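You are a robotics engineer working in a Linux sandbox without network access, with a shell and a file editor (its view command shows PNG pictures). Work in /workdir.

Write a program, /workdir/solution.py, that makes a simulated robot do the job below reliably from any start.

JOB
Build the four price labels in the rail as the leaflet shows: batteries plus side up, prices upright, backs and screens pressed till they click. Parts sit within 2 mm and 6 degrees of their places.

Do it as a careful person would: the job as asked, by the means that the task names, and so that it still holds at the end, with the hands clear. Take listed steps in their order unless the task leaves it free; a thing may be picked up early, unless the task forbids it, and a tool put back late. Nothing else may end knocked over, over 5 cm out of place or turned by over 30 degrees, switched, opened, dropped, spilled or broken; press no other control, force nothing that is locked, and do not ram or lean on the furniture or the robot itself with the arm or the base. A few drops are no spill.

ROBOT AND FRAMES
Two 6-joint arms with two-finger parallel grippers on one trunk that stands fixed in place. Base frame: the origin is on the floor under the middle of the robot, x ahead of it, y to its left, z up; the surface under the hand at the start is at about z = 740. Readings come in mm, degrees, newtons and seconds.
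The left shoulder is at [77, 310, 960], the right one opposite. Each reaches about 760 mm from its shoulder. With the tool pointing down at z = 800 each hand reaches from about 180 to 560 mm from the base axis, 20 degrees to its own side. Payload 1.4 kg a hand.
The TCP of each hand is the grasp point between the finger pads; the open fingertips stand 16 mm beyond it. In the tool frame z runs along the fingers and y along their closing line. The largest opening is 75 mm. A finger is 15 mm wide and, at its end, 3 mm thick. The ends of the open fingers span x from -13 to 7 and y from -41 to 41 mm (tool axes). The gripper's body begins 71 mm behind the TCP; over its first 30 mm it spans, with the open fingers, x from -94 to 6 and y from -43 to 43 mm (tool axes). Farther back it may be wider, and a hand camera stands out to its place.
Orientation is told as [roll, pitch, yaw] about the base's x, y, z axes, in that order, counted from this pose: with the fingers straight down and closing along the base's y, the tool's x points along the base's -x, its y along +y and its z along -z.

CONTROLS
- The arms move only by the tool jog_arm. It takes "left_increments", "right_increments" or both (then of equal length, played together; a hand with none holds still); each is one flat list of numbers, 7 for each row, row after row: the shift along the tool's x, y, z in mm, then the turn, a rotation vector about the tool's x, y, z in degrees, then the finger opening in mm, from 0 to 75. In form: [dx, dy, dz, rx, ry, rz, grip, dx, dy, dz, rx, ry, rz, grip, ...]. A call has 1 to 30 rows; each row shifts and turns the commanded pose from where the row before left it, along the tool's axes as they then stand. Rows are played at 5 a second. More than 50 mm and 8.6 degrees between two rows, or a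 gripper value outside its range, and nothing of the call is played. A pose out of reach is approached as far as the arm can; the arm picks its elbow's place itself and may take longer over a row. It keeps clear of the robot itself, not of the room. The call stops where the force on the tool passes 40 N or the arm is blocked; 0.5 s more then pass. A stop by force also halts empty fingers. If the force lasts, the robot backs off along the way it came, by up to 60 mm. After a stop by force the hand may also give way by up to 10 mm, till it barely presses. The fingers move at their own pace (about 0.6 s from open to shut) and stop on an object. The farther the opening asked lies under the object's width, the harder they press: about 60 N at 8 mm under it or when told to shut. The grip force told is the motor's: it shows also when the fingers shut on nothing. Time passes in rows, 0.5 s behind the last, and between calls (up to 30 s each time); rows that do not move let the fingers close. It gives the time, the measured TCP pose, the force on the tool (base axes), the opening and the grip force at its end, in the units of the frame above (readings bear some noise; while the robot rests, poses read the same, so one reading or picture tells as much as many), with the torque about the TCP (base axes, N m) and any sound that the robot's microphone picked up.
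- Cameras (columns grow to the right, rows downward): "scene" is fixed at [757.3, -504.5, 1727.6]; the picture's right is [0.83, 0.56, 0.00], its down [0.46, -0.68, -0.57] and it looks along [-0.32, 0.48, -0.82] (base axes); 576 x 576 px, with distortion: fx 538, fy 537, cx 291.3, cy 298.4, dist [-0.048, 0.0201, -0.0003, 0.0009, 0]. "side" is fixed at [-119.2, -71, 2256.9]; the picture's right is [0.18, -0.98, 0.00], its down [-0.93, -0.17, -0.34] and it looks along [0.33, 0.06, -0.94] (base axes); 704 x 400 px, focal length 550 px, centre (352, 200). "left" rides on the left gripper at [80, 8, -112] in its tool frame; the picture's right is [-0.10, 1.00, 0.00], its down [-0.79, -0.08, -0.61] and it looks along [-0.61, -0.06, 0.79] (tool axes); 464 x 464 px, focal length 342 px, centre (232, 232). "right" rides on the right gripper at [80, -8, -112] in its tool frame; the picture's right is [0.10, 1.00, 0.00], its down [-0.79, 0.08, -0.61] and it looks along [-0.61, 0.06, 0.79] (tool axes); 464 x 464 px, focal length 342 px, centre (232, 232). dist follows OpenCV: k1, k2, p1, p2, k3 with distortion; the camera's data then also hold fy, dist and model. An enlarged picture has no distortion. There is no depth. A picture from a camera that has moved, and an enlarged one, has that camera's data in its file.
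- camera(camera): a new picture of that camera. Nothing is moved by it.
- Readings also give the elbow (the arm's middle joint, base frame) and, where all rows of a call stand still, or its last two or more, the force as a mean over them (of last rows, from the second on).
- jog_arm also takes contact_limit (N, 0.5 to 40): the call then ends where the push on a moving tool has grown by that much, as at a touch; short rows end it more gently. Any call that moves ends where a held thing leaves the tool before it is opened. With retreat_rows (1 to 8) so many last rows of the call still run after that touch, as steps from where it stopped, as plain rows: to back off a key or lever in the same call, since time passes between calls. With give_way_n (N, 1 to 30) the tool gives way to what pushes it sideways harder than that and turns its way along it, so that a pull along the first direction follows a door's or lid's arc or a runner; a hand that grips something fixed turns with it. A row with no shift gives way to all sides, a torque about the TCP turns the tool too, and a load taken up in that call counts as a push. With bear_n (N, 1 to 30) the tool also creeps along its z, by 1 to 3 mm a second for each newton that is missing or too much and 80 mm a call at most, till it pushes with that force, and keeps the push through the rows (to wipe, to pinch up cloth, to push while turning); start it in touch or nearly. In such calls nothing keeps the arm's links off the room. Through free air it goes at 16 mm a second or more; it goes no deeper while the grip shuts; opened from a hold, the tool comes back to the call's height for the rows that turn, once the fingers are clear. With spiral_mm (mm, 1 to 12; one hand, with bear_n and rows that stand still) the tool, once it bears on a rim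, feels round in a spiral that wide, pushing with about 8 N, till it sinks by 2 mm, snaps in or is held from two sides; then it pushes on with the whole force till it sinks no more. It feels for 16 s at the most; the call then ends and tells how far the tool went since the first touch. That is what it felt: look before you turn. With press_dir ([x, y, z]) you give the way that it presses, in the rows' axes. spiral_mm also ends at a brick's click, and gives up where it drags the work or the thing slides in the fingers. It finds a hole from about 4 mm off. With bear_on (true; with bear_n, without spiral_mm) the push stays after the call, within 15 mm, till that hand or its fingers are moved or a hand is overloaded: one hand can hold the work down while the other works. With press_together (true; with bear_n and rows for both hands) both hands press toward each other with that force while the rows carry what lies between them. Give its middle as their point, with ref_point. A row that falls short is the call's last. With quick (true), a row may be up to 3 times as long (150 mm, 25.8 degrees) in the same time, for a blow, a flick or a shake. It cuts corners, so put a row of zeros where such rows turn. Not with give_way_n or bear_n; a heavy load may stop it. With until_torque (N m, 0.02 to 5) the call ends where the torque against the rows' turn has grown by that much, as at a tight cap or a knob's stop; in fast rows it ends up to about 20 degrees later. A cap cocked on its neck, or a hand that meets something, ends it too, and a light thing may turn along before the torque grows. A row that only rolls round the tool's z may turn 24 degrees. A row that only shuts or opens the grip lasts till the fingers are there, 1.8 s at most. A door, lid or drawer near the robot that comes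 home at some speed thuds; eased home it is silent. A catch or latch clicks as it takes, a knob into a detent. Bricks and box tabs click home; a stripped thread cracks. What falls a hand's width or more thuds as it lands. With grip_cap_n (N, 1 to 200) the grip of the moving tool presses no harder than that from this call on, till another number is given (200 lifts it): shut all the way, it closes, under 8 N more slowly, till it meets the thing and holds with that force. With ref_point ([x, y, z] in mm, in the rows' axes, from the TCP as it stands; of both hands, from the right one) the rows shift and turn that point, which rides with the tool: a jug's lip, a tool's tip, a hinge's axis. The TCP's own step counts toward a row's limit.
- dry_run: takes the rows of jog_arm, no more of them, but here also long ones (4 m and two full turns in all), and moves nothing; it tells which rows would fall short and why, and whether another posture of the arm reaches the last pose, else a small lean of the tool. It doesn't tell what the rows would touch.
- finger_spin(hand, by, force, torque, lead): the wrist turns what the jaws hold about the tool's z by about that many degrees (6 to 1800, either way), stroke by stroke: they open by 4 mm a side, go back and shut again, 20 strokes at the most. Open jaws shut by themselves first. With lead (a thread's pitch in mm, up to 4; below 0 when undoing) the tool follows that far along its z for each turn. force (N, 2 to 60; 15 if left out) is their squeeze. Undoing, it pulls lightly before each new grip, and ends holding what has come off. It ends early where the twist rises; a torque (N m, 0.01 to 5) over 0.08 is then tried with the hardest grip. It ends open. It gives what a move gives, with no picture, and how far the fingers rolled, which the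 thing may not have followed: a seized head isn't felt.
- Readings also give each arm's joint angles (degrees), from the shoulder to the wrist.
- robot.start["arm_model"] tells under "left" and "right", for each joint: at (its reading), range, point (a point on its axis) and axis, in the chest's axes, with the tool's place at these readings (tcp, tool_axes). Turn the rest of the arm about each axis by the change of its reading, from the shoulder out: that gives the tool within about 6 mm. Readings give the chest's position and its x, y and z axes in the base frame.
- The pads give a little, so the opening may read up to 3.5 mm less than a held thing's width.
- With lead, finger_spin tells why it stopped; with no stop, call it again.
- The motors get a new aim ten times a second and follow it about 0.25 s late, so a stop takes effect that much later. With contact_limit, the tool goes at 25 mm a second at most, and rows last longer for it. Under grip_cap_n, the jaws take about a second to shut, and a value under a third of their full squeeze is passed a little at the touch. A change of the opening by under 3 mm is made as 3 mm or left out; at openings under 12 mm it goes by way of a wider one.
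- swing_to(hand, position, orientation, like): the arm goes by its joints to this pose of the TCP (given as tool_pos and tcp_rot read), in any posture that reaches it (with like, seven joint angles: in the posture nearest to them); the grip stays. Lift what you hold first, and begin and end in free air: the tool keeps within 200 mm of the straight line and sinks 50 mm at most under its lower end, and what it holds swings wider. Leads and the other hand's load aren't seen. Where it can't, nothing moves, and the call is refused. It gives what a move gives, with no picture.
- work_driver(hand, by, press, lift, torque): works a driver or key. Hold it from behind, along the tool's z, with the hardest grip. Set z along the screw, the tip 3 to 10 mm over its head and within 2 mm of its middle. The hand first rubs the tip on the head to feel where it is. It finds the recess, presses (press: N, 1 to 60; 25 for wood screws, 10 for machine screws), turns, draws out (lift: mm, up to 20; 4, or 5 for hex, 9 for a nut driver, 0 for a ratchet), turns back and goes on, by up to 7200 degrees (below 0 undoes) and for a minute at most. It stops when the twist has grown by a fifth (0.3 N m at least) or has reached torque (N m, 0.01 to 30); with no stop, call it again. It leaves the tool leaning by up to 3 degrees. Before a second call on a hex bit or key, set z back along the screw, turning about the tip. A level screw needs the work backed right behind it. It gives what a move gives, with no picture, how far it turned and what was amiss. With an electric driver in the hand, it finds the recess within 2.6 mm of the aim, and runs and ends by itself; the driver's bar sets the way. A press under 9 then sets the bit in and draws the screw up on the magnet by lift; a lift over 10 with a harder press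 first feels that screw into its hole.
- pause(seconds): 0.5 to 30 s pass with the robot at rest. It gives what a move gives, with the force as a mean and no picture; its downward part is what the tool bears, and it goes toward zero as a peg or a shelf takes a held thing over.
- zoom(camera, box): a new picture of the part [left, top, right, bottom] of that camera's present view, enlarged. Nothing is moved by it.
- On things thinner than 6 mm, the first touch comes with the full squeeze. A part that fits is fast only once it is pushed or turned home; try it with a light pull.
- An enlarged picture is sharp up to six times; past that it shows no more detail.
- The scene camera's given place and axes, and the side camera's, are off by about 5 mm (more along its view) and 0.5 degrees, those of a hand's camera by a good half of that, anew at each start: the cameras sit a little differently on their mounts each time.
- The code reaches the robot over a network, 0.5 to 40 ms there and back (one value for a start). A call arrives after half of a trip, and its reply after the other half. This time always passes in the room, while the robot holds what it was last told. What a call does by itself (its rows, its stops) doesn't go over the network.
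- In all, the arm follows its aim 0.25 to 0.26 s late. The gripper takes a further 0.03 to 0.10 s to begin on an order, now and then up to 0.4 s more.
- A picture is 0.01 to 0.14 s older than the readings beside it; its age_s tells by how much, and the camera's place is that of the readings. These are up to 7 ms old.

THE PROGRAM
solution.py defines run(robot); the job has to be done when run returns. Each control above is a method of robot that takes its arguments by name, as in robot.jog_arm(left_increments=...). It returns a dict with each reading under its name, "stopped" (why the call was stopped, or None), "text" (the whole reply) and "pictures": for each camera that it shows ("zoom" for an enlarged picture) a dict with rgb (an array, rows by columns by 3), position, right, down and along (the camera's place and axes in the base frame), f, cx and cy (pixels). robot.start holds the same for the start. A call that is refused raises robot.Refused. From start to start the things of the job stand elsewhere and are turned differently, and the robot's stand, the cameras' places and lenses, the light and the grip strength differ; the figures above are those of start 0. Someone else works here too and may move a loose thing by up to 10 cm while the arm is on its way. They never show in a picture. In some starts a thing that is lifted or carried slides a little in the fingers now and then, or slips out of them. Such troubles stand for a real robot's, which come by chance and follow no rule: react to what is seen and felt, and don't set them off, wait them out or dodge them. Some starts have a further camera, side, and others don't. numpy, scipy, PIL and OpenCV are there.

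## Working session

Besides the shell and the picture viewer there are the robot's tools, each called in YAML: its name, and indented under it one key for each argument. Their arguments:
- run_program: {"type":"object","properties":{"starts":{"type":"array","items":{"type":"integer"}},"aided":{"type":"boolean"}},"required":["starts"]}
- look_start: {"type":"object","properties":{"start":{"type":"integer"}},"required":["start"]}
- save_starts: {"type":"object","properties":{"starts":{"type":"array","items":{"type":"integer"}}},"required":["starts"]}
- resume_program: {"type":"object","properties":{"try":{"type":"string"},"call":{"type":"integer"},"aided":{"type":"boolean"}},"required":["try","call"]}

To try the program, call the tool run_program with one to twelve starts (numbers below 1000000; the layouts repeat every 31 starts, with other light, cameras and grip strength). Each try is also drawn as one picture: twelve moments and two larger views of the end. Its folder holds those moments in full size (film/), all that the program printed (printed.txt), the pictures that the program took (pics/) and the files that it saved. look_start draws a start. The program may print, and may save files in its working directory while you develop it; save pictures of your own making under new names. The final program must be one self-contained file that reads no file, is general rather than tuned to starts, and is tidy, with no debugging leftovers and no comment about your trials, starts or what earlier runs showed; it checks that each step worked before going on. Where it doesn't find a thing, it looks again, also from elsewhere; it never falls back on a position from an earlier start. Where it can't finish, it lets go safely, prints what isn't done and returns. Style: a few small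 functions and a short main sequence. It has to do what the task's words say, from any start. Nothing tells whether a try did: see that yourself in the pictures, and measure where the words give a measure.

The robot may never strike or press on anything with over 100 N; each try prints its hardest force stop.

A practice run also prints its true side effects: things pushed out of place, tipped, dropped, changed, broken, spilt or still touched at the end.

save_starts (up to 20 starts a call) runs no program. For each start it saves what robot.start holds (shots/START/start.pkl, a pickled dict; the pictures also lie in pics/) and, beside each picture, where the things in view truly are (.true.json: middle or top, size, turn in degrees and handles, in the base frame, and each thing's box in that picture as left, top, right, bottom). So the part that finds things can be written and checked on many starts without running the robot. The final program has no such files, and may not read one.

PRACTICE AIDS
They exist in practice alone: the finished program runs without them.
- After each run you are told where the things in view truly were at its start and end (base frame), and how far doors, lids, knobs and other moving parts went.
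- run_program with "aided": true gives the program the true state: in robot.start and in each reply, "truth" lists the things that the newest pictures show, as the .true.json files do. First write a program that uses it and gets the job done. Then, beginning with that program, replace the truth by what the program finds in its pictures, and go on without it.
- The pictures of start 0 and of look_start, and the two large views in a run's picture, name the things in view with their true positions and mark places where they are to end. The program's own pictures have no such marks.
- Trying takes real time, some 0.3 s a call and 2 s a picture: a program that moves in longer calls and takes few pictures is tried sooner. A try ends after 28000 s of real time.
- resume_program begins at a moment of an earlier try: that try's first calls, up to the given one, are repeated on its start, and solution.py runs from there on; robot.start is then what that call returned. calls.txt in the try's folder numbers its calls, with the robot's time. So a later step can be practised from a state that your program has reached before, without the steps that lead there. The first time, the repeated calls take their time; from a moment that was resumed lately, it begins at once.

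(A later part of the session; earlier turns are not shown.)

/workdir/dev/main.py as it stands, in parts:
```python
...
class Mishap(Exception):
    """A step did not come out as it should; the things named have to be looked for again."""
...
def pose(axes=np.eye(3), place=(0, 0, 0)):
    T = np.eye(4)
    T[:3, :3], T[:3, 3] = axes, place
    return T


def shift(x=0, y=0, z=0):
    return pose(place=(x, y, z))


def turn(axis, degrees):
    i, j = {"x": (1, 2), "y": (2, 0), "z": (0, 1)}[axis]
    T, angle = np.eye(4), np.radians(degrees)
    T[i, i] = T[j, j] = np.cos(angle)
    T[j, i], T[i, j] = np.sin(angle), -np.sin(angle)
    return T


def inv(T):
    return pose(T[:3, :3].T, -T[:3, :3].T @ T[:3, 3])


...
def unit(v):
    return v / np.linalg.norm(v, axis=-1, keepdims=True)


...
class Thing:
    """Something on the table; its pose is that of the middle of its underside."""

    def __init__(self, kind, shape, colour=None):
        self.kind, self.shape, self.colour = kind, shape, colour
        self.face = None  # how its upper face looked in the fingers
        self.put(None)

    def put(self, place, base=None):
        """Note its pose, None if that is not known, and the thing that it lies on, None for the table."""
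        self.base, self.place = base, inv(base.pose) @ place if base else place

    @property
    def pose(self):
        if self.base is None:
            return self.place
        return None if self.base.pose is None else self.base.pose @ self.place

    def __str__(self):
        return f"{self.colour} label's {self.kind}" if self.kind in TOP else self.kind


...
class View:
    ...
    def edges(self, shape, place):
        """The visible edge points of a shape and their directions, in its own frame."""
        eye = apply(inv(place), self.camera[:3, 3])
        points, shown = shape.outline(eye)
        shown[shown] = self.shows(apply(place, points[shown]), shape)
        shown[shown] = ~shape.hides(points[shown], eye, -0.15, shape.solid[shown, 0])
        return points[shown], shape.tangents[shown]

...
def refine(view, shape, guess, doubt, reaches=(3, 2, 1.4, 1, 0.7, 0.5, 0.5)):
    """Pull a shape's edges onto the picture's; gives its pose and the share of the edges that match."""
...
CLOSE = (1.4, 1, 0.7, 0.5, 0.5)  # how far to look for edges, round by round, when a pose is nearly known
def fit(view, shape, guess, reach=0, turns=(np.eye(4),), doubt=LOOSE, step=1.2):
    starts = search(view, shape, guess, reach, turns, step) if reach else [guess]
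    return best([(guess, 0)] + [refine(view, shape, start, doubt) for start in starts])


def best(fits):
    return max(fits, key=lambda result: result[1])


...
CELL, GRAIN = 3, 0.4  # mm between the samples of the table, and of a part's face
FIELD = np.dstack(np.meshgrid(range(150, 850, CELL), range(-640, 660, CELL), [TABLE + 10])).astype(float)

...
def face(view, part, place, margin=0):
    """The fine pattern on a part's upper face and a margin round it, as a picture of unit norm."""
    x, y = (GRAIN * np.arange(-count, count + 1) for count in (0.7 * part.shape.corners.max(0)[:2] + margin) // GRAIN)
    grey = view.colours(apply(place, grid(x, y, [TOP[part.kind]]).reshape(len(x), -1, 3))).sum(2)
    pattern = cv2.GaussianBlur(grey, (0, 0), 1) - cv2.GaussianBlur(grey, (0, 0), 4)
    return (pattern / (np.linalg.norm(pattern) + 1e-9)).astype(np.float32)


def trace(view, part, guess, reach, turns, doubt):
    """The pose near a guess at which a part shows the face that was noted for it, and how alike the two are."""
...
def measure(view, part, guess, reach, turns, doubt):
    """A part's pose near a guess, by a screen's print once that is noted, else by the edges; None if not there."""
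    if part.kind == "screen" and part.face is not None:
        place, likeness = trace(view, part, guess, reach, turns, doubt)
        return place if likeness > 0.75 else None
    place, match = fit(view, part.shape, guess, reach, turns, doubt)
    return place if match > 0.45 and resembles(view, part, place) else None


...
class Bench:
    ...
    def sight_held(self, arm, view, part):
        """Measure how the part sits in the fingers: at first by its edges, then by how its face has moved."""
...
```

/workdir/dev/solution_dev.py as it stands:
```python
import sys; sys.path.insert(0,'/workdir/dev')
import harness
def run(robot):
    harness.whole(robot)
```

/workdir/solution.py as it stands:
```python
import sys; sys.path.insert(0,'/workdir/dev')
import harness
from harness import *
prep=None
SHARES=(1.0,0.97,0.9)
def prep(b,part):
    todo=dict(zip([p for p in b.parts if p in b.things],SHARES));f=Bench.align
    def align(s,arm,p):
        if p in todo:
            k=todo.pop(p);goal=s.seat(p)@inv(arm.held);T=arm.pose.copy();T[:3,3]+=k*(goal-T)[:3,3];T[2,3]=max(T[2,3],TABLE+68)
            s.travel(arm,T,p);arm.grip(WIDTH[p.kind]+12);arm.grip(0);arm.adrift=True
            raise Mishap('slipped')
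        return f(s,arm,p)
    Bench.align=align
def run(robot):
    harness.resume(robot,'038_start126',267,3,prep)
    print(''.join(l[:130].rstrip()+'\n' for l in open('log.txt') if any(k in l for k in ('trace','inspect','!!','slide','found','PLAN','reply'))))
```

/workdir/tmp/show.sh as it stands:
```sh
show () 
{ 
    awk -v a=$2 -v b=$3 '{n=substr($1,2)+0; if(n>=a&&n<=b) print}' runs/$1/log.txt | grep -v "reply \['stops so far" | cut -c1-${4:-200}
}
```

```bash
cd /workdir; source tmp/show.sh; show 056_start126 267 505 170 | grep -v "scan\| am " | head -120
```

```text
[267 512] PLAN white label's screen [312.8 -88.3 740.2 107.9] true [([307.0, -87.0, 746.0], 108.0, 0)] ('left', 'tilt 0', None)
[270 518] sight white label's screen 0.96 [-2.2 4.2 0.9 -0. 0.4 -0. ] err [ 0.1 0.3 0.3 0.9 -0. -1.6 11.6 -1.1 3.5]
[273 526] grip 43.0
[274 526] held 0.95 [ 2.5 -0.1 21.3 -0.2 -0.2 180. ] over seat [ 227. -114.3 -29.2 0.2 0.1 -162. ] true [ 225. -115. -31. -162. 0.]
[277 532] grip 0.0
[277 532] !! Mishap: slipped.
[298 544] review white label's screen
[301 552] sight rail 0.71 [-0.6 0.6 0.3 -0.3 0.4 0. ] err [ 0.1 0.3 0.3 1. -0. -1.6 11.4 -1. 3. ]
[301 552] trace -0.00 [-1. 0.2 5. -0.2 -1.7 0.6]
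[301 552] trace 0.25 [-32.5 18. -0.3 1. -6.7 -0.7]
[301 552] inspect inf due 1 False true [ -1. -58. -31. -171. 22.]
[363 594] !! Mishap: the white label's screen is not found.
[380 603] review white label's screen
[383 611] sight rail 0.69 [-0.1 0.1 -0. 0.1 -0. 0.1] err [ 0.1 0.2 0.3 1.1 -0. -1.6 11.3 -1. 2.6]
[383 611] trace -0.01 [-0.8 0. 2.7 0.2 -0.9 -2.1]
[383 611] trace 0.24 [-35.5 16.9 4.4 -4. 6.5 0.7]
[383 611] inspect inf due 1 False true [ -1. -58. -31. -171. 22.]
[445 654] !! Mishap: the white label's screen is not found.
[445 654] PLAN red label's screen [ 370.5 -341.4 740. 56.4] true [([364.0, -340.0, 746.0], 56.0, 0)] ('right', 'tilt 0', array([310., 0., 740., 0.]))
[448 662] sight red label's screen 0.97 [-5.3 1.4 -1. -0.2 0.6 0.1] err [ 0.1 0.2 0.1 0.4 0.6 1.7 7.9 -2.5 1.2]
[450 667] grip 43.0
[451 667] held 0.97 [ 3.6 0. 20.7 -0.1 0.3 0.1] over seat [382.7 -56.3 -30.4 -0.7 0.3 146.6] true [380. -56. -31. 146. 0.]
[453 675] push 3 off [ 3.3 3.1 -3.9 -0.8 0.5 0.3] F [-0.2, -1.2, 9.7]
[456 679] PLAN red label's screen [310. 0. 740. 0.] true [([305.0, 2.0, 746.0], -1.0, 0)] ('left', 'tilt 0', None)
[460 689] sight red label's screen 0.94 [-2.2 -2. 1.2 -0.1 0.4 -0.9] err [ 0.1 0.2 0.3 1.1 -0.1 -1.7 11.5 -1. 1.9]
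[462 693] grip 43.2
[463 693] held 0.96 [ 1.5 -0. 17.3 0.1 0.2 -0.2] over seat [ 38. -117.2 -29.9 -0.4 0.4 89.3] true [ 36. -116. -31. 89. 0.]
[466 700] grip 42.8
[466 700] !! Mishap: slipped.
[469 707] push 3 off [ -1.6 -0.3 -10.5 -0.5 0.3 0.7] F [1.5, -0.9, 13.6]
[472 710] PLAN red label's screen [310. 60. 740. -90.] true [([307.0, 62.0, 746.0], -90.0, 0)] ('left', 'tilt 10', None)
[475 715] sight red label's screen 0.90 [ 1.7 0.7 0.7 -0.2 0.1 -0.4] err [ 0.1 0. 0.3 1.2 -0.1 -1.8 11.5 -0.5 1. ]
[477 719] grip 43.0
[478 719] held 0.92 [ 4.2 -0. 21.4 0.1 9.9 -0.2] over seat [ -20.7 -115.4 -29.8 -0.2 -0.1 -0.2] true [ -22. -115. -31. 0. 0.]
[481 724] held same [ 4.2 -0. 21.4 0.1 9.9 -0.2] over seat [ 0.1 2.5 21.3 0.2 -0.1 0.3] true [-1. 2. 20. 0. 0.]
[481 724] sight rail 0.67 [ 1.5 0.3 0.5 -0. -0.2 0.1] err [ 0.1 0.1 0.3 1.2 -0.1 -1.8 11.5 -0.4 1.1]
[483 729] held same [ 4.2 -0. 21.4 0.1 9.9 -0.2] over seat [-0.4 -0.7 8.9 0. -0.2 -0.1] true [ 0. -1. 9. 0. 0.]
[483 729] sight rail 0.66 [-0.1 0.2 -0.3 0.1 0. -0. ] err [ 0.1 0.1 0.2 1.2 -0.1 -1.8 11.5 -0.5 1.1]
[484 732] push 3 off [-0.9 -0.2 -3.5 -0.2 0.2 0.4] F [1.4, -1.0, 6.5]
[485 733] reply ['heard: snap']
[485 733] push 10 off [ 0.5 -1.7 1.1 0. 0.3 0.3] F [-1.5, 1.7, 11.6]
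[486 734] push 16 off [ 0.7 -2.5 2.2 0.1 0.3 0.3] F [-2.7, 2.6, 17.4]
[487 735] push 22 off [ 1.3 -3.1 3.5 0.4 0.4 0.3] F [-0.7, 0.2, 23.5]
[488 736] push 0 off [ 1.1 0.1 -0.3 -0.2 0.3 0.2] F [-1.0, 0.4, 5.4]
[491 740] review red label's screen
[494 744] sight rail 0.69 [-1. -0.3 -0.1 0.1 -0. -0. ] err [ 0.1 0.1 0.2 1.3 -0.1 -1.7 11.6 -0.8 1.2]
[494 744] trace 0.98 [-0.2 0.1 0.5 -0.2 0.2 -0.4]
[494 744] inspect 0.2 due 1 [-0.2 0.1 0.5 -0.2 0.2 -0.4] true [0. 0. 0. 0. 0.]
[496 750] push 10 off [-1.6 -0.4 0.3 -0.6 0.2 0.5] F [2.0, -2.1, 12.8]
[497 752] push 16 off [-1.2 -0.4 2. -0.4 0.2 0.6] F [-2.1, 3.0, 17.3]
[498 753] push 22 off [-1.6 -1.6 3.6 -0.3 0.3 0.6] F [1.9, -1.6, 24.0]
[499 754] push 28 off [-1.1 -2.1 5.5 -0.1 0.3 0.6] F [0.6, 0.0, 29.7]
[500 755] reply stopped in row 3 (left hand): the arm was blocked (hand on something outside); the commanded pose is now the measured one []
[500 755] !! Mishap: the left arm stopped in row 3 (left hand): the arm was blocked (hand on something outside); the commanded pose is now the measured one.
[503 759] review red label's screen
```

View /workdir/runs/056_start126/film.png

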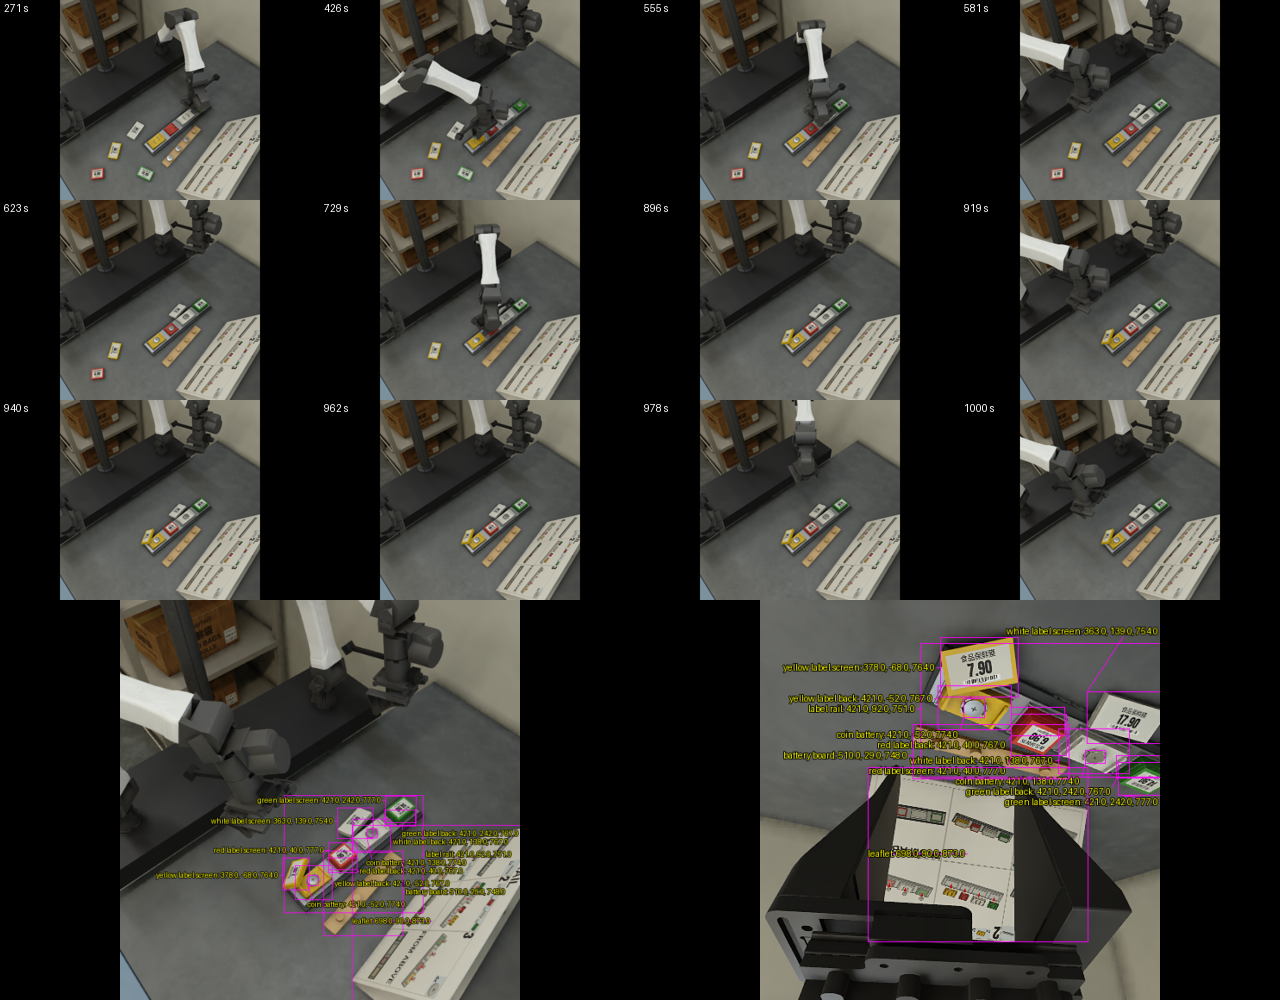

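```bash
cd /workdir; cp dev/solution_dev.py solution.py; df -h /workdir | tail -1
```

```text
/dev/vda        252G   12G   70G  15% /
```

run_program:
  starts: [165,201,202,203,204,205]
  aided: true

```text
start 165: the program ran to its end; ended at 902 s after 468 calls; force stops 0; side effects: none; picture: runs/057_start165/film.png
truly, at the start (base frame, mm): label rail middle [345.0, -68.0, 751.0], turned -68.0 degrees; coin battery middle [504.0, 7.0, 759.0], turned -90.0 degrees; coin battery middle [504.0, -53.0, 759.0], turned -90.0 degrees; coin battery middle [504.0, -113.0, 759.0], turned -90.0 degrees; coin battery middle [504.0, -173.0, 759.0], turned -90.0 degrees; green label back middle [612.0, 310.0, 751.0], turned -97.0 degrees; green label screen middle [280.0, -518.0, 746.0], turned -66.0 degrees; white label back middle [464.0, 217.0, 751.0], turned -14.0 degrees; white label screen middle [422.0, -359.0, 746.0], turned -103.0 degrees; red label back middle [396.0, 327.0, 751.0], turned -5.0 degrees; red label screen middle [330.0, -323.0, 746.0], turned 122.0 degrees; yellow label back middle [354.0, 185.0, 751.0], turned 5.0 degrees; yellow label screen middle [553.0, -344.0, 746.0], turned 101.0 degrees; battery board middle [504.0, -83.0, 748.0], turned -90.0 degrees; leaflet middle [647.0, -14.0, 873.0], turned -90.0 degrees
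truly, at the end (base frame, mm): label rail middle [345.0, -68.0, 751.0], turned -68.0 degrees; coin battery middle [289.0, 71.0, 774.0], turned -130.0 degrees; coin battery middle [328.0, -25.0, 774.0], turned -114.0 degrees; coin battery middle [364.0, -116.0, 774.0], turned -85.0 degrees; coin battery middle [399.0, -202.0, 774.0], turned -82.0 degrees; green label back middle [289.0, 71.0, 767.0], turned 112.0 degrees; green label screen middle [289.0, 71.0, 777.0], turned -68.0 degrees; white label back middle [328.0, -25.0, 767.0], turned -69.0 degrees; white label screen middle [328.0, -25.0, 777.0], turned -69.0 degrees; red label back middle [364.0, -116.0, 767.0], turned -68.0 degrees; red label screen middle [364.0, -116.0, 777.0], turned -69.0 degrees; yellow label back middle [398.0, -202.0, 767.0], turned -69.0 degrees; yellow label screen middle [398.0, -202.0, 777.0], turned -69.0 degrees; battery board middle [501.0, -84.0, 748.0], turned -90.0 degrees
35:drag; 88:white back is not seen in fingers.; 103:white back is not seen in fingers.; 175:yellow back is not seen in fingers.; 189:yellow back is not seen in fingers.; 203:yellow back is not seen in fingers.; 388:review screen | 116 pictures, 852 s

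start 201: the program ran to its end; ended at 792 s after 397 calls; force stops 0; side effects: none; picture: runs/057_start201/film.png
truly, at the start (base frame, mm): label rail middle [471.0, -58.0, 751.0], turned -90.0 degrees; coin battery middle [549.0, 80.0, 759.0], turned -88.0 degrees; coin battery middle [551.0, 20.0, 759.0], turned -88.0 degrees; coin battery middle [553.0, -40.0, 759.0], turned -88.0 degrees; coin battery middle [556.0, -100.0, 759.0], turned -88.0 degrees; green label back middle [333.0, 264.0, 751.0], turned -130.0 degrees; green label screen middle [346.0, -94.0, 746.0], turned 100.0 degrees; white label back middle [532.0, 277.0, 751.0], turned -133.0 degrees; white label screen middle [576.0, -276.0, 746.0], turned 153.0 degrees; red label back middle [441.0, 394.0, 751.0], turned -158.0 degrees; red label screen middle [276.0, -209.0, 746.0], turned -53.0 degrees; yellow label back middle [380.0, 60.0, 751.0], turned 104.0 degrees; yellow label screen middle [623.0, -388.0, 746.0], turned 160.0 degrees; battery board middle [552.0, -10.0, 748.0], turned -88.0 degrees
truly, at the end (base frame, mm): label rail middle [471.0, -58.0, 751.0], turned -90.0 degrees; coin battery middle [471.0, 92.0, 774.0], turned -152.0 degrees; coin battery middle [471.0, -11.0, 774.0], turned -135.0 degrees; coin battery middle [471.0, -110.0, 774.0], turned -2.0 degrees; coin battery middle [471.0, -202.0, 774.0], turned 45.0 degrees; green label back middle [471.0, 92.0, 767.0], turned 89.0 degrees; green label screen middle [471.0, 92.0, 777.0], turned -91.0 degrees; white label back middle [471.0, -12.0, 767.0], turned 90.0 degrees; white label screen middle [471.0, -12.0, 777.0], turned -90.0 degrees; red label back middle [471.0, -110.0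, 767.0], turned -90.0 degrees; red label screen middle [471.0, -110.0, 777.0], turned -90.0 degrees; yellow label back middle [471.0, -202.0, 767.0], turned 89.0 degrees; yellow label screen middle [471.0, -202.0, 777.0], turned -91.0 degrees
43:green back is not seen in fingers.; 79:white back is not seen in fingers.; 103:review back; 146:review back; 310:green screen is not where it was expected. | 101 pictures, 770 s

start 202: the program ran to its end; ended at 679 s after 347 calls; force stops 0; side effects: none; picture: runs/057_start202/film.png
truly, at the start (base frame, mm): label rail middle [401.0, 36.0, 751.0], turned 79.0 degrees; coin battery middle [566.0, 186.0, 759.0], turned -79.0 degrees; coin battery middle [577.0, 127.0, 759.0], turned -79.0 degrees; coin battery middle [588.0, 68.0, 759.0], turned -79.0 degrees; coin battery middle [600.0, 9.0, 759.0], turned -79.0 degrees; green label back middle [427.0, 492.0, 751.0], turned -171.0 degrees; green label screen middle [363.0, -335.0, 746.0], turned 70.0 degrees; white label back middle [548.0, 297.0, 751.0], turned -152.0 degrees; white label screen middle [549.0, -187.0, 746.0], turned 25.0 degrees; red label back middle [439.0, 362.0, 751.0], turned 147.0 degrees; red label screen middle [508.0, -282.0, 746.0], turned 169.0 degrees; yellow label back middle [662.0, 416.0, 751.0], turned -98.0 degrees; yellow label screen middle [700.0, -283.0, 746.0], turned 163.0 degrees; battery board middle [583.0, 97.0, 748.0], turned -79.0 degrees
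truly, at the end (base frame, mm): label rail middle [401.0, 36.0, 751.0], turned 79.0 degrees; coin battery middle [429.0, 178.0, 774.0], turned 125.0 degrees; coin battery middle [411.0, 87.0, 774.0], turned -162.0 degrees; coin battery middle [393.0, -9.0, 774.0], turned -131.0 degrees; coin battery middle [372.0, -111.0, 774.0], turned -135.0 degrees; green label back middle [373.0, -111.0, 767.0], turned 79.0 degrees; green label screen middle [373.0, -111.0, 777.0], turned 79.0 degrees; white label back middle [392.0, -9.0, 767.0], turned 78.0 degrees; white label screen middle [392.0, -9.0, 777.0], turned 79.0 degrees; red label back middle [411.0, 87.0, 767.0], turned 78.0 degrees; red label screen middle [411.0, 87.0, 777.0], turned 79.0 degrees; yellow label back middle [429.0, 177.0, 767.0], turned 79.0 degrees; yellow label screen middle [429.0, 177.0, 777.0], turned 79.0 degrees; end cap middle [443.0, -657.0, 754.0], turned 0.0 degrees
62:white back is not seen in fingers.; 107:drag; 111:yellow back is not where it was expected. | 94 pictures, 669 s

start 203: the program ran to its end; ended at 877 s after 461 calls; force stops 0; side effects: none; picture: runs/057_start203/film.png
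truly, at the start (base frame, mm): label rail middle [474.0, -102.0, 751.0], turned -90.0 degrees; coin battery middle [574.0, 22.0, 759.0], turned -97.0 degrees; coin battery middle [567.0, -38.0, 759.0], turned -97.0 degrees; coin battery middle [559.0, -97.0, 759.0], turned -97.0 degrees; coin battery middle [552.0, -157.0, 759.0], turned -97.0 degrees; green label back middle [534.0, 176.0, 751.0], turned -168.0 degrees; green label screen middle [575.0, -423.0, 746.0], turned -4.0 degrees; white label back middle [346.0, 243.0, 751.0], turned -30.0 degrees; white label screen middle [312.0, -82.0, 746.0], turned 172.0 degrees; red label back middle [637.0, 229.0, 751.0], turned 174.0 degrees; red label screen middle [539.0, -540.0, 746.0], turned -158.0 degrees; yellow label back middle [572.0, 388.0, 751.0], turned 157.0 degrees; yellow label screen middle [430.0, -430.0, 746.0], turned -62.0 degrees; battery board middle [563.0, -68.0, 748.0], turned -97.0 degrees
truly, at the end (base frame, mm): label rail middle [474.0, -102.0, 751.0], turned -90.0 degrees; coin battery middle [474.0, 48.0, 774.0], turned -135.0 degrees; coin battery middle [473.0, -57.0, 774.0], turned -3.0 degrees; coin battery middle [474.0, -155.0, 774.0], turned 77.0 degrees; coin battery middle [474.0, -246.0, 774.0], turned -106.0 degrees; green label back middle [474.0, 48.0, 767.0], turned 89.0 degrees; green label screen middle [474.0, 48.0, 777.0], turned -90.0 degrees; white label back middle [474.0, -56.0, 767.0], turned 90.0 degrees; white label screen middle [474.0, -56.0, 777.0], turned -90.0 degrees; red label back middle [474.0, -154.0, 767.0], turned -90.0 degrees; red label screen middle [474.0, -154.0, 777.0], turned -90.0 degrees; yellow label back middle [474.0, -246.0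, 767.0], turned -90.0 degrees; yellow label screen middle [474.0, -246.0, 777.0], turned -90.0 degrees
44:green back is not seen in fingers.; 91:white back is not seen in fingers.; 105:white back is not seen in fingers.; 119:white back is not seen in fingers.; 178:review back; 208:yellow back is not seen in fingers.; 222:yellow back is not seen in fingers.; 236:yellow back is not seen in fingers. | 113 pictures, 807 s

start 204: the program ran to its end; ended at 875 s after 440 calls; force stops 0; side effects: none; picture: runs/057_start204/film.png
truly, at the start (base frame, mm): label rail middle [475.0, -36.0, 751.0], turned -91.0 degrees; coin battery middle [567.0, -31.0, 759.0], turned -90.0 degrees; coin battery middle [567.0, -91.0, 759.0], turned -90.0 degrees; coin battery middle [568.0, -151.0, 759.0], turned -90.0 degrees; coin battery middle [568.0, -211.0, 759.0], turned -90.0 degrees; green label back middle [279.0, 74.0, 751.0], turned -149.0 degrees; green label screen middle [556.0, -404.0, 746.0], turned -141.0 degrees; white label back middle [462.0, 281.0, 751.0], turned -149.0 degrees; white label screen middle [402.0, -330.0, 746.0], turned -57.0 degrees; red label back middle [371.0, 266.0, 751.0], turned -79.0 degrees; red label screen middle [564.0, -312.0, 746.0], turned 86.0 degrees; yellow label back middle [352.0, -21.0, 751.0], turned -149.0 degrees; yellow label screen middle [715.0, -364.0, 746.0], turned 37.0 degrees; battery board middle [568.0, -121.0, 748.0], turned -90.0 degrees
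truly, at the end (base frame, mm): label rail middle [475.0, -36.0, 751.0], turned -91.0 degrees; coin battery middle [477.0, 114.0, 774.0], turned 162.0 degrees; coin battery middle [476.0, 10.0, 774.0], turned -29.0 degrees; coin battery middle [474.0, -88.0, 774.0], turned 8.0 degrees; coin battery middle [473.0, -180.0, 774.0], turned -120.0 degrees; green label back middle [478.0, 114.0, 767.0], turned 89.0 degrees; green label screen middle [478.0, 114.0, 777.0], turned -92.0 degrees; white label back middle [476.0, 10.0, 767.0], turned -91.0 degrees; white label screen middle [476.0, 10.0, 777.0], turned -91.0 degrees; red label back middle [474.0, -88.0, 767.0], turned 88.0 degrees; red label screen middle [474.0, -88.0, 777.0], turned -91.0 degrees; yellow label back middle [473.0, -180.0, 767.0], turned -91.0 degrees; yellow label screen middle [473.0, -180.0, 777.0], turned -91.0 degrees; battery board middle [567.0, -121.0, 748.0], turned -90.0 degrees
42:green back is not seen in fingers.; 67:review back; 85:white back is not seen in fingers.; 104:white back is not seen in fingers.; 173:yellow back is not seen in fingers.; 197:review back; 412:drag | 110 pictures, 815 s

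start 205: the program ran to its end; ended at 709 s after 366 calls; force stops 0; side effects: none; picture: runs/057_start205/film.png
truly, at the start (base frame, mm): label rail middle [406.0, -84.0, 751.0], turned -86.0 degrees; coin battery middle [507.0, 73.0, 759.0], turned -80.0 degrees; coin battery middle [518.0, 13.0, 759.0], turned -80.0 degrees; coin battery middle [528.0, -46.0, 759.0], turned -80.0 degrees; coin battery middle [539.0, -105.0, 759.0], turned -80.0 degrees; green label back middle [388.0, 199.0, 751.0], turned 10.0 degrees; green label screen middle [630.0, -394.0, 746.0], turned -25.0 degrees; white label back middle [274.0, 95.0, 751.0], turned 5.0 degrees; white label screen middle [282.0, -334.0, 746.0], turned 124.0 degrees; red label back middle [511.0, 171.0, 751.0], turned -155.0 degrees; red label screen middle [525.0, -224.0, 746.0], turned 124.0 degrees; yellow label back middle [414.0, 429.0, 751.0], turned -112.0 degrees; yellow label screen middle [421.0, -368.0, 746.0], turned -75.0 degrees; battery board middle [523.0, -16.0, 748.0], turned -80.0 degrees
truly, at the end (base frame, mm): label rail middle [406.0, -84.0, 751.0], turned -86.0 degrees; coin battery middle [394.0, 66.0, 774.0], turned 122.0 degrees; coin battery middle [402.0, -39.0, 774.0], turned -131.0 degrees; coin battery middle [410.0, -135.0, 774.0], turned -131.0 degrees; coin battery middle [417.0, -227.0, 774.0], turned 64.0 degrees; green label back middle [394.0, 66.0, 767.0], turned -86.0 degrees; green label screen middle [394.0, 66.0, 777.0], turned -86.0 degrees; white label back middle [402.0, -38.0, 767.0], turned 94.0 degrees; white label screen middle [402.0, -38.0, 777.0], turned -86.0 degrees; red label back middle [410.0, -136.0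, 767.0], turned 94.0 degrees; red label screen middle [410.0, -136.0, 777.0], turned -86.0 degrees; yellow label back middle [417.0, -227.0, 767.0], turned 94.0 degrees; yellow label screen middle [417.0, -227.0, 777.0], turned -86.0 degrees
70:white back is not seen in fingers.; 141:yellow back is not seen in fingers. | 99 pictures, 691 s
```

```bash
cd /workdir; source tmp/show.sh; grep -h "trace\|not seen" runs/057_start203/log.txt | head -24 | cut -c1-120; grep -n "def sight_held" -A24 tmp/src_049/f_job.py; grep -h "held" runs/057_start*/log.txt | grep -c traced;  grep -h "held traced" runs/057_start*/log.txt | cut -c1-170 | head -40
```

```text
[44 72] trace 0.64 [ 1.3 0.3 -0.9 1.3 -0.7 0.1]
[44 72] trace 0.64 [ 1.4 0.3 2. 1.4 -0.8 0.1]
[44 72] !! Mishap: the green label's back is not seen in the fingers.
[58 96] trace 0.82 [ 1. -0.1 -1.2 0.7 -1.3 0.1]
[58 96] trace 0.81 [ 1. -0.1 1.7 0.7 -1.3 0.1]
[58 96] held traced [ 0.9 -0. 25.2 -0.7 -1.3 -0.3] over seat [ 0.8 -0.4 19.2 0.6 -1.2 0.2] true [ -5. -2. 19. -180. 1.]
[62 105] trace 0.78 [ 0.2 0. -0.2 0. -0.3 -0.2]
[62 105] trace 0.78 [ 0.1 0. 2.9 0. -0.3 -0.2]
[62 105] held traced [ 0.7 0. 25.3 -0.7 -1.5 -0.1] over seat [ 0.1 0.3 9. -0. -0.3 -0.2] true [ 0. 1. 8. -180. 1.]
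[91 165] trace 0.63 [ 0.4 0.3 0.8 0.6 -0.3 0.7]
[91 165] trace 0.63 [ 0.6 0.3 4. 0.8 -0.4 0.6]
[91 165] !! Mishap: the white label's back is not seen in the fingers.
[105 190] trace 0.43 [-0.5 -1.1 -0.7 -3.8 0.3 0.9]
[105 190] trace 0.43 [-0.9 -1.2 2. -3.9 0.6 0.9]
[105 190] !! Mishap: the white label's back is not seen in the fingers.
[119 218] trace 0.64 [ 0.7 0.8 0.6 2.8 -0.4 0.5]
[119 218] trace 0.64 [-0.3 0.7 2.9 2.8 -0.1 0.4]
[119 218] !! Mishap: the white label's back is not seen in the fingers.
[168 318] trace 0.78 [-1.5 -0.5 -2. -1. 1.2 0.3]
[168 318] trace 0.78 [-1.5 -0.6 0.9 -1.1 1.2 0.3]
[168 318] held traced [ 1.2 0.4 27.8 -1.6 1.5 179.5] over seat [-1.7 -0.8 19.5 -1.1 1.3 0.3] true [-2. 0. 22. 0. 0.]
[170 322] trace 0.78 [-0. -0.1 -0.1 -0.4 -0. 0. ]
[170 322] trace 0.78 [-0.1 -0.1 2.9 -0.4 0. 0. ]
[170 322] held traced [ 1.2 0.5 27.9 -1.6 2.1 179.5] over seat [-0.3 -0.5 9.2 -0.3 -0.3 0.2] true [ 1. 0. 10. 0. 2.]
209:    def sight_held(self, arm, view, part):
210-        """Measure how the part sits in the fingers, unless it looks just as it did before."""
211-        guess, eye = arm.pose @ arm.held, view.camera[:3, 3]
212-        if arm.face is not None and arm.face @ face(view, part, guess) > 0.9:
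213-            return
214-        pitches = [turn("y", a) for a in range(-12, 13, 4)]
215-        if part.kind == "battery":  # too small to show its distance, or its lean at all closely
216-            place, match = fit(view, part.shape, guess, 10, pitches, (4, 1, 0.01, 1, 4, 0.01), 0.8)
217-            place = pose(guess[:3, :3], eye + unit(place[:3, 3] - eye) * np.linalg.norm(guess[:3, 3] - eye))
218-        else:
219-            doubt = (4, 1, 3, 0.6, 4, 0.6)
220-            place, match = refine(view, part.shape, guess, doubt, CLOSE)
221-            if match < 0.75:
222-                others = [fit(view, part.shape, guess @ shift(z=z), 10, pitches, doubt, 0.8) for z in (-3, 0, 3)]
223-                place, match = best([(place, match + 0.1)] + others)
224-        if match < 0.4:
225-            raise Mishap(f"the {part} is not seen in the fingers")
226-        arm.held, arm.face = inv(arm.pose) @ place, face(view, part, place)
227-
228-    def close_in(self, arm, part, grip):
229-        """Hover over a part and locate it, once more if it turns out to lie well off to one side."""
230-        for _ in range(2):
231-            self.hover(arm, shift(z=HOVER) @ part.pose @ grip)
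232-            self.locate(arm, part, 30)
233-            if apart(arm.pose, part.pose @ grip) < 15:
48
[62 102] held traced [ 3.2 0.9 23.7 -2.1 1. 0.2] over seat [-2.1 0.2 23.9 2. 1. -0.4] true [ 15.6 3.6 20. -180. 1. ]
[66 111] held traced [ 3.3 0.5 23.7 -0.9 1. 0.1] over seat [ 0.9 1.1 11.1 -1.4 -0. 0.1] true [ 2.2 2.6 8. -180. 3. ]
[69 116] held traced [ 1.8 0.5 25.5 -1.1 -0.7 0.2] over seat [ 2.3 -0.6 8.4 0.2 -1.7 -0.1] true [ 2. -0.6 8. -180. 2. ]
[73 125] held traced [ 2.6 0.5 24.6 -1. 0.7 0.3] over seat [-0.7 0.4 9.2 -0. 1.4 -0.2] true [ 0.1 0.1 7. -180. 2. ]
[122 224] held traced [ 2.8 -0.1 28.4 -0.3 0.8 -179.7] over seat [ 0.5 -0.1 22.2 0.9 -0.1 0.1] true [ 2.5 -0.8 21. 0. 1. ]
[125 230] held traced [ 2.9 -0.1 28.4 -0.4 0.8 -179.7] over seat [-0.4 -1.3 9.5 -0.1 0.1 -0. ] true [-0.6 -0.6 9. 0. 1. ]
[142 262] held traced [ 7.5 -0.1 28.1 0.4 19.8 -0.3] over seat [ 2.7 -1.9 17.9 -0.4 -0.2 -0.2] true [-1.5 -3.1 17. -1. 1. ]
[145 268] held traced [ 7.6 -0.1 28. 0.5 19.8 -0.3] over seat [-0.2 -0.3 9. -0. -0.1 0.3] true [-2.2 0.4 10. 0. 1. ]
[411 798] held traced [ 2.1 -0. 23.2 3.4 0.3 -179.9] over seat [ 0.1 -0.3 4.3 0.2 2.3 0.1] true [-0.2 0.3 2. 0. 2. ]
[457 885] held traced [ 1.5 0. 23.3 -0. -0.5 0.1] over seat [ 0.6 0.3 20. 0.4 -0.8 -0.6] true [-0.3 -2. 21. -1. 1. ]
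[57 101] held traced [ 1.3 0.5 22.7 -1.2 0.1 -0. ] over seat [ 0.5 -0.2 20.9 1.1 0.3 -0.1] true [ -4. 6. 17. -180. 1.]
[59 105] held traced [ 1.8 0.7 22. -1.9 0.2 -0.2] over seat [-0.2 1.4 10.7 0.7 0.1 0. ] true [ 1. 1. 8. -180. 1.]
[61 109] held traced [ 1.2 0.6 22.7 -1.6 -0.3 -0.1] over seat [ 1.3 -0.1 8.9 -0. -0.8 -0. ] true [ 2. 0. 6. -180. 2.]
[93 171] held traced [11.5 -0. 24.1 0. 30.5 -0.3] over seat [-1. 0.3 19.6 -0.1 0.3 0.2] true [ 0. 1. 17. -180. 1.]
[96 178] held traced [11.8 0. 23.7 0. 30.6 -0.2] over seat [-0.5 0.4 9.9 -0.1 0.3 0.1] true [ 1. 0. 9. -180. 0.]
[135 279] held traced [ 1.2 1.7 29. -2. 6.8 179.2] over seat [-2.4 -1. 17.1 -4.4 1.6 0.5] true [ 0. 0. 21. 0. 0.]
[138 286] held traced [ 1.5 1.7 28.6 -1.5 7.2 179.1] over seat [ 0.2 0.3 10.3 -0.1 -0.4 -0. ] true [ 1. 1. 11. -1. 5.]
[177 362] held traced [ 3.7 0.1 25. 15.5 0.1 179.3] over seat [-0.6 -0. 21.4 0. 0.6 0.2] true [ -1. -1. 22. -180. 0.]
[179 367] held traced [ 3.8 0.1 24.9 15.6 0.2 179.2] over seat [ 0.3 -1.1 9.4 -0.1 -0.1 -0. ] true [ 1. -1. 9. -180. 1.]
[42 74] held traced [ 8.8 -0. 24.7 32.2 -0.9 176.9] over seat [ 0.6 -0. 19.8 0.3 -0.3 0.3] true [ 1.9 -8.4 16. 0. 1. ]
[45 80] held traced [ 8.8 -0. 24.7 32.2 -0.9 177. ] over seat [-0.3 -1.1 10.9 -0. 0. 0.1] true [-1.4 -1.9 10. 0. 0. ]
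[47 83] held traced [ 8.8 -0. 24.8 32.2 -0.9 176.9] over seat [-0.2 0.6 10.2 -0.1 0.2 -0.3] true [-0.8 0.2 9. 0. 0. ]
[76 139] held traced [ 2.6 0.2 24.3 0.2 1.3 179.8] over seat [ 1.2 0.2 19.1 -0.5 -0.3 0.2] true [-0.7 -0.9 18. 0. 1. ]
[80 148] held traced [ 2.7 0.2 24.2 0.2 1.2 179.8] over seat [ 2.4 1.9 9.2 0.4 -0. 0.3] true [1.9 1.6 8. 0. 2. ]
[82 152] held traced [ 2.6 0.2 24.4 0.1 1.2 179.8] over seat [-0.9 -0.7 10.4 -0.2 0.1 -0.2] true [-0.7 -0.9 9. 0. 1. ]
[99 182] held traced [ 3. 0.1 24.3 2.1 0.3 179.6] over seat [ 0.1 -1. 23.2 -0.2 -1.1 0.2] true [-1. -0.3 21. 0. 1. ]
[101 186] held traced [ 3.5 0.1 23.8 2.7 0.7 179.5] over seat [ 0.5 0.4 10. -0.3 -0.6 0.3] true [-1. -0.3 8. 0. 1. ]
[128 243] held traced [ 0.7 0.1 22.7 0.1 -10.8 -0.3] over seat [-0.1 0.5 25.3 -0.3 -0.7 -0.2] true [ 1.7 -0.2 24. 0. 0. ]
[130 247] held traced [ 1.4 0.1 21.9 0.5 -9.8 -0. ] over seat [-0.4 -0. 11.1 -0.6 0.7 -0.1] true [ 0.7 -0.4 8. 0. 1. ]
[58 96] held traced [ 0.9 -0. 25.2 -0.7 -1.3 -0.3] over seat [ 0.8 -0.4 19.2 0.6 -1.2 0.2] true [ -5. -2. 19. -180. 1.]
[62 105] held traced [ 0.7 0. 25.3 -0.7 -1.5 -0.1] over seat [ 0.1 0.3 9. -0. -0.3 -0.2] true [ 0. 1. 8. -180. 1.]
[168 318] held traced [ 1.2 0.4 27.8 -1.6 1.5 179.5] over seat [-1.7 -0.8 19.5 -1.1 1.3 0.3] true [-2. 0. 22. 0. 0.]
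[170 322] held traced [ 1.2 0.5 27.9 -1.6 2.1 179.5] over seat [-0.3 -0.5 9.2 -0.3 -0.3 0.2] true [ 1. 0. 10. 0. 2.]
[251 481] held traced [ 4.4 0.2 25.2 15.7 1. 179.2] over seat [-0.6 -0.9 19.9 -0.7 0.3 0. ] true [ 0. -1. 21. 0. 0.]
[253 486] held traced [ 4.4 0.2 25.1 15.8 1. 179.2] over seat [ 0.3 -0.1 9.9 -0.2 0.2 0. ] true [ 1. 0. 10. 0. 0.]
[100 190] held traced [ 5.6 -0.2 25.2 30.5 -1.4 177. ] over seat [ 0.3 0.4 18.2 1.1 0.3 0.2] true [ 1. 0.2 20. 0. 0. ]
[152 300] held traced [ 0.2 1.1 27.4 -0.9 4. 179.6] over seat [-0.5 -1.8 17.6 -2.9 0.9 0.3] true [ 1. -0.1 22. -180. 0. ]
[155 306] held traced [ 0.3 1.4 27.5 -0.5 5.8 179.6] over seat [-0.9 -0.7 9. -1.2 -0.3 -0.2] true [ -0. 0.9 10. -180. 3. ]
[187 363] held traced [ 5. 0.2 26.9 15. 1.2 178.9] over seat [-1.1 0.2 19. -0.9 0.7 0.8] true [-1. 1.5 21. 0. 0. ]
[189 367] held traced [ 5. 0.2 26.9 15. 1.1 178.9] over seat [ 0.6 -0.7 9.3 0. -0. 0.1] true [1. 0.5 9. 0. 1. ]
```

```bash
cd /workdir; grep -n "def face" -A8 tmp/src_049/cc_spot.py; cat tmp/heldtest.py; cat tmp/heldsum.py; ls -la tmp/held*.pkl; grep -ln "held.pkl" tmp/*.py
```

```text
67:def face(view, part, place):
68-    """The fine pattern on a part's upper face, as a unit vector."""
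69-    x, y = (np.arange(-half, half, 0.4) for half in 0.7 * part.shape.corners.max(0)[:2])
70-    grey = view.colours(apply(place, grid(x, y, [TOP[part.kind]]))).sum(1).reshape(len(x), -1)
71-    return unit((cv2.GaussianBlur(grey, (0, 0), 1) - cv2.GaussianBlur(grey, (0, 0), 4)).ravel())
72-
73-
74-def resembles(view, part, place):
75-    """Whether there is at this pose what the part has on top: a plus sign, or its colour and a screen's print."""
import sys,pickle,time;sys.path[:0]=['dev','tmp']
from harness import *
D=pickle.load(open('tmp/held.pkl','rb'));rng=np.random.default_rng(0)
P={(k,c):Thing(k,f(l),c) for k,f in(('back',back_shape),('screen',screen_shape)) for c,(l,_) in LABELS.items()}
doubt=(4,1,3,0.6,4,0.6);pitches=[turn('y',a) for a in range(-12,13,4)]
sel=[d for d in D if d[1]['colour']=='white']+[d for d in D if d[1]['colour']!='white'][::2]
res={}
for a,b in sel[int(sys.argv[1])::2]:
    part=P[b['kind'],b['colour']];part.face=face(a['view'],part,a['place'])
    for big in(0,1):
        guess=b['place']@shift(rng.uniform(-1,1)*(1+4*big),0,rng.uniform(1,4.5))@turn('y',rng.uniform(-1,1)*(2+6*big))
        t=time.time();T,m=trace(b['view'],part,guess,10,pitches,doubt);e=untwist(inv(b['place'])@T)
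        res.setdefault((b['kind'],b['colour']=='white',big,'trace'),[]).append(np.r_[np.abs(e[[0,2,4]]),m,time.time()-t])
pickle.dump(res,open('tmp/res%s.pkl'%sys.argv[1],'wb'))
import pickle,numpy as np
np.set_printoptions(precision=2,suppress=True)
a,b=(pickle.load(open('tmp/res%d.pkl'%i,'rb')) for i in(0,1))
for k in sorted(a):
    r=np.array(a[k]+b[k]);print(k,len(r),'bad',int((r[:,:3]>(1,1.8,2)).any(1).sum()),'max',r[:,:3].max(0),'face',np.percentile(r[:,3],(0,10,50)),'%.1fs'%r[:,4].mean())
-rw-r--r-- 1 agent agent 309991509 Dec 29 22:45 tmp/held.pkl
tmp/crosstest.py
tmp/crosstest2.py
tmp/heldset.py
tmp/heldtest.py
```

```bash
cd /workdir; python - <<'E'
p='src/f_job.py';s=open(p).read()
a=s.index('    def sight_held');b=s.index('    def close_in')
new='''    def sight_held(self, arm, view, part):
        """Measure how the part sits in the fingers, unless it looks just as it did before."""
        guess, eye = arm.pose @ arm.held, view.camera[:3, 3]
        pitches, doubt = [turn("y", a) for a in range(-12, 13, 3)], (4, 1, 3, 0.6, 4, 0.6)
        if part.face is not None and np.vdot(part.face, face(view, part, guess)) > 0.92:
            return
        if part.printed:
            place, likeness = best(trace(view, part, guess @ shift(z=z), 12, pitches, doubt) for z in (0, -3))
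            seen = likeness > LIKENESS
        elif part.kind == "battery":  # too small to show its distance, or its lean at all closely
            place, match = fit(view, part.shape, guess, 10, pitches, (4, 1, 0.01, 1, 4, 0.01), 0.8)
            place = pose(guess[:3, :3], eye + unit(place[:3, 3] - eye) * np.linalg.norm(guess[:3, 3] - eye))
            seen = match > 0.4
        else:
            place, match = refine(view, part.shape, guess, doubt, CLOSE)
            if match < 0.75:
                others = [fit(view, part.shape, guess @ shift(z=z), 10, pitches, doubt, 0.8) for z in (-3, 0, 3)]
                place, match = best([(place, match + 0.1)] + others)
            seen = match > 0.4
        if not seen:
            raise Mishap(f"the {part} is not seen in the fingers")
        arm.held = inv(arm.pose) @ place
        if not part.printed:
            part.face = face(view, part, place)

'''
s=s[:a]+new+s[b:]
open(p,'w').write(s)
p='src/b_shapes.py';s=open(p).read()
s=s.replace('''    def __str__(self):
        return f"{self.colour} label's''','''    @property
    def printed(self):
        """Whether it is a screen whose print has been noted; the print then tells its pose better than its edges."""
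        return self.kind == "screen" and self.face is not None

    def __str__(self):
        return f"{self.colour} label's''')
open(p,'w').write(s)
p='src/cc_spot.py';s=open(p).read()
s=s.replace('''    if part.kind == "screen" and part.face is not None:
        place, likeness = trace(view, part, guess, reach, turns, doubt)
        return place if likeness > 0.75 else None''','''    if part.printed:
        place, likeness = trace(view, part, guess, reach, turns, doubt)
        return place if likeness > LIKENESS else None''')
s=s.replace('''FIELD = np''','''LIKENESS = 0.75  # two views of one print are more alike than this
FIELD = np''')
open(p,'w').write(s)
E
./build.sh; grep -n "printed\|LIKENESS" dev/main.py; source tmp/show.sh; show 057_start165 370 420 170 | grep -v " am "
```

```text
210:    def printed(self):
416:LIKENESS = 0.75  # two views of one print are more alike than this
509:    printed = abs(lettering(view, place)[1]) > 0.06
510:    return rim_paint(view, part, place) == part.colour and (printed or part.kind == "back")
515:    if part.printed:
517:        return place if likeness > LIKENESS else None
1026:        if part.printed:
1028:            seen = likeness > LIKENESS
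1042:        if not part.printed:
[373 714] sight green label's screen 0.95 [ 5.3 -6.7 -1. 0.3 -0.4 0.3] err [ 0.3 0.1 -0.2 -0.6 -0.3 -0.5 -1.6 -6. -0.2]
[375 718] grip 43.0
[376 718] held 0.95 [ 1. -0.1 19.3 0.1 0.3 -0.2] over seat [118.5 111.4 -30.2 0.7 -0.3 97.9] true [116.4 111.7 -31. 98. 0. ]
[379 725] held same [ 1. -0.1 19.3 0.1 0.3 -0.2] over seat [ 2. 1.5 22.6 0.1 -0.2 -0.2] true [ 0.5 1.1 22. 0. 1. ]
[379 725] sight rail 0.65 [ 2.4 -1. 0.4 -0. -0.3 -0.8] err [ 0.2 0.1 -0.1 -0.6 -0.4 -0.7 -1.7 -5.7 0.2]
[381 729] held same [ 1. -0.1 19.3 0.1 0.3 -0.2] over seat [ 0.4 0.4 11.1 0.1 -0.2 0.1] true [ 0.5 1.1 10. 0. 1. ]
[381 729] sight rail 0.66 [0.1 0. 0.2 0.1 0.1 0. ] err [ 0.2 0.1 -0.1 -0.6 -0.5 -0.7 -1.6 -5.9 0.2]
[382 732] push 3 off [-0.6 0.3 -3.8 -0.1 -0.3 0.3] F [1.3, -0.4, 8.3]
[383 733] push 10 off [-0.6 -0.2 -3.3 -0. -0.3 0.3] F [0.5, 0.7, 15.5]
[384 750] reply ['the left tool went since the first touch: [-1.4, 0.6, -2.9]']
[384 750] felt 2 F [-4.8, 2.4, 9.5]
[388 754] review green label's screen
[391 758] sight rail 0.66 [-1.8 -1. -0.2 -0. 0.1 -0.1] err [ 0.2 0.1 -0.1 -0.6 -0.5 -0.7 -1.3 -6.2 0.2]
[391 758] trace 0.98 [ 0. -0. 1.9 0.2 -0.7 -0. ]
[391 758] inspect 0.0 due 1 [ 0. -0. 1.9 0.2 -0.7 -0. ] true [0.1 0.1 2. 0. 0. ]
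[393 763] push 10 off [-1.5 -0.6 -1. -0.1 -0.3 0.3] F [0.0, 0.5, 14.0]
[394 764] push 16 off [-1.7 -0.7 0.7 -0.2 -0.4 0.4] F [-0.6, -0.4, 19.9]
[395 766] reply ['heard: snap']
[395 766] push 22 off [-1.9 -0.8 1.5 -0.1 -0.4 0.4] F [0.0, 0.6, 25.0]
[396 767] push 0 off [-0.2 0. -0.6 -0.4 0. 0.5] F [-1.1, 0.3, 6.9]
[397 768] PLAN white label's screen [ 425. -371.5 740. -103.2] true [([422.0, -359.0, 746.0], -103.0, 0)] ('right', 'tilt 0', None)
[401 779] sight white label's screen 0.97 [-4.7 -1.2 -1. 0. -0.4 0. ] err [ -0.2 0.5 0.4 0.7 -3. 0.3 10.3 -14.4 4. ]
[403 783] grip 43.2
[404 783] held 0.96 [ 2.4 0. 18.4 -0. -0.1 -179.9] over seat [349.7 -30.6 -32.3 0.2 -0.3 -35. ] true [345.4 -35.8 -31. -35. 0. ]
[407 789] held same [ 2.4 0. 18.4 -0. -0.1 -179.9] over seat [ 0.1 3.3 20.8 0.2 0.3 0.2] true [-1.3 2.9 17. 0. 1. ]
[407 789] sight rail 0.73 [0.5 1.2 2.4 0.3 0.3 0.1] err [ -0.2 0.6 0.4 0.6 -3. 0.4 10.3 -14.5 4. ]
[411 798] trace 0.99 [-0.3 0. -4.8 0.2 2.2 -0.1]
[411 798] trace 0.99 [-0.3 0. -1.8 0.2 2.2 -0. ]
[411 798] held traced [ 2.1 -0. 23.2 3.4 0.3 -179.9] over seat [ 0.1 -0.3 4.3 0.2 2.3 0.1] true [-0.2 0.3 2. 0. 2. ]
[411 798] sight rail 0.80 [-0.1 -0.2 -0.4 0.1 0. 0.1] err [ -0.2 0.6 0.4 0.7 -3. 0.4 10.6 -14.3 3.5]
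[413 801] held same [ 2.1 -0. 23.2 3.4 0.3 -179.9] over seat [-1. 0.4 9.2 0.2 -0. 0. ] true [-2.1 1.1 8. 0. 0. ]
[413 801] sight rail 0.75 [ 0.3 -0.1 0.4 0.1 -0. 0. ] err [ -0.2 0.6 0.4 0.8 -2.9 0.4 10.7 -14. 3. ]
[415 804] held same [ 2.1 -0. 23.2 3.4 0.3 -179.9] over seat [ 0.5 0. 8.7 -0.1 0.1 -0.1] true [-0.2 0.3 8. 0. 0. ]
[415 804] sight rail 0.79 [ 0.1 0.1 0.2 -0.1 -0.1 0.1] err [ -0.2 0.6 0.3 0.9 -2.9 0.4 10.8 -13.9 2.5]
[416 807] push 3 off [-0. 0.6 -1.6 0.1 -0.5 0.6] F [0.8, 1.1, 7.3]
[417 808] push 10 off [-0.6 1.3 -0.2 -0.1 -0.6 0.5] F [-0.8, -0.1, 13.5]
[418 809] reply ['heard: snap']
[418 809] push 16 off [-1.2 1.4 1.5 -0.2 -0.7 0.5] F [-1.4, -0.4, 19.1]
[419 810] push 0 off [ 0.2 0.2 -0.3 0.1 -0.5 0.6] F [-0.7, 1.3, 7.3]
```

```bash
cd /workdir; sed -i 's/^    printed = abs(lettering(view, place)\[1\]) > 0.06/    lettered = abs(lettering(view, place)[1]) > 0.06/; s/and (printed or part.kind == "back")/and (lettered or part.kind == "back")/' src/cc_spot.py; ./build.sh; cp dev/solution_dev.py solution.py; awk 'length>120' src/*.py
cat > tmp/judge.py <<'E'
"""judge.py: paste-free check is not possible, so this reads the aided logs' last truth"""
E
ls runs/057_start205; head -c 600 runs/057_start205/printed.txt
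```

```text
calls.txt
film
film.png
fits.pkl
log.txt
pics
printed.txt
solution.py
state_114.pkl
state_130.pkl
state_147.pkl
state_165.pkl
state_185.pkl
state_194.pkl
state_212.pkl
state_222.pkl
state_240.pkl
state_249.pkl
state_267.pkl
state_276.pkl
state_287.pkl
state_307.pkl
state_327.pkl
state_33.pkl
state_347.pkl
state_60.pkl
state_75.pkl
state_93.pkl
70:white back is not seen in fingers.; 141:yellow back is not seen in fingers. | 99 pictures, 691 s
```

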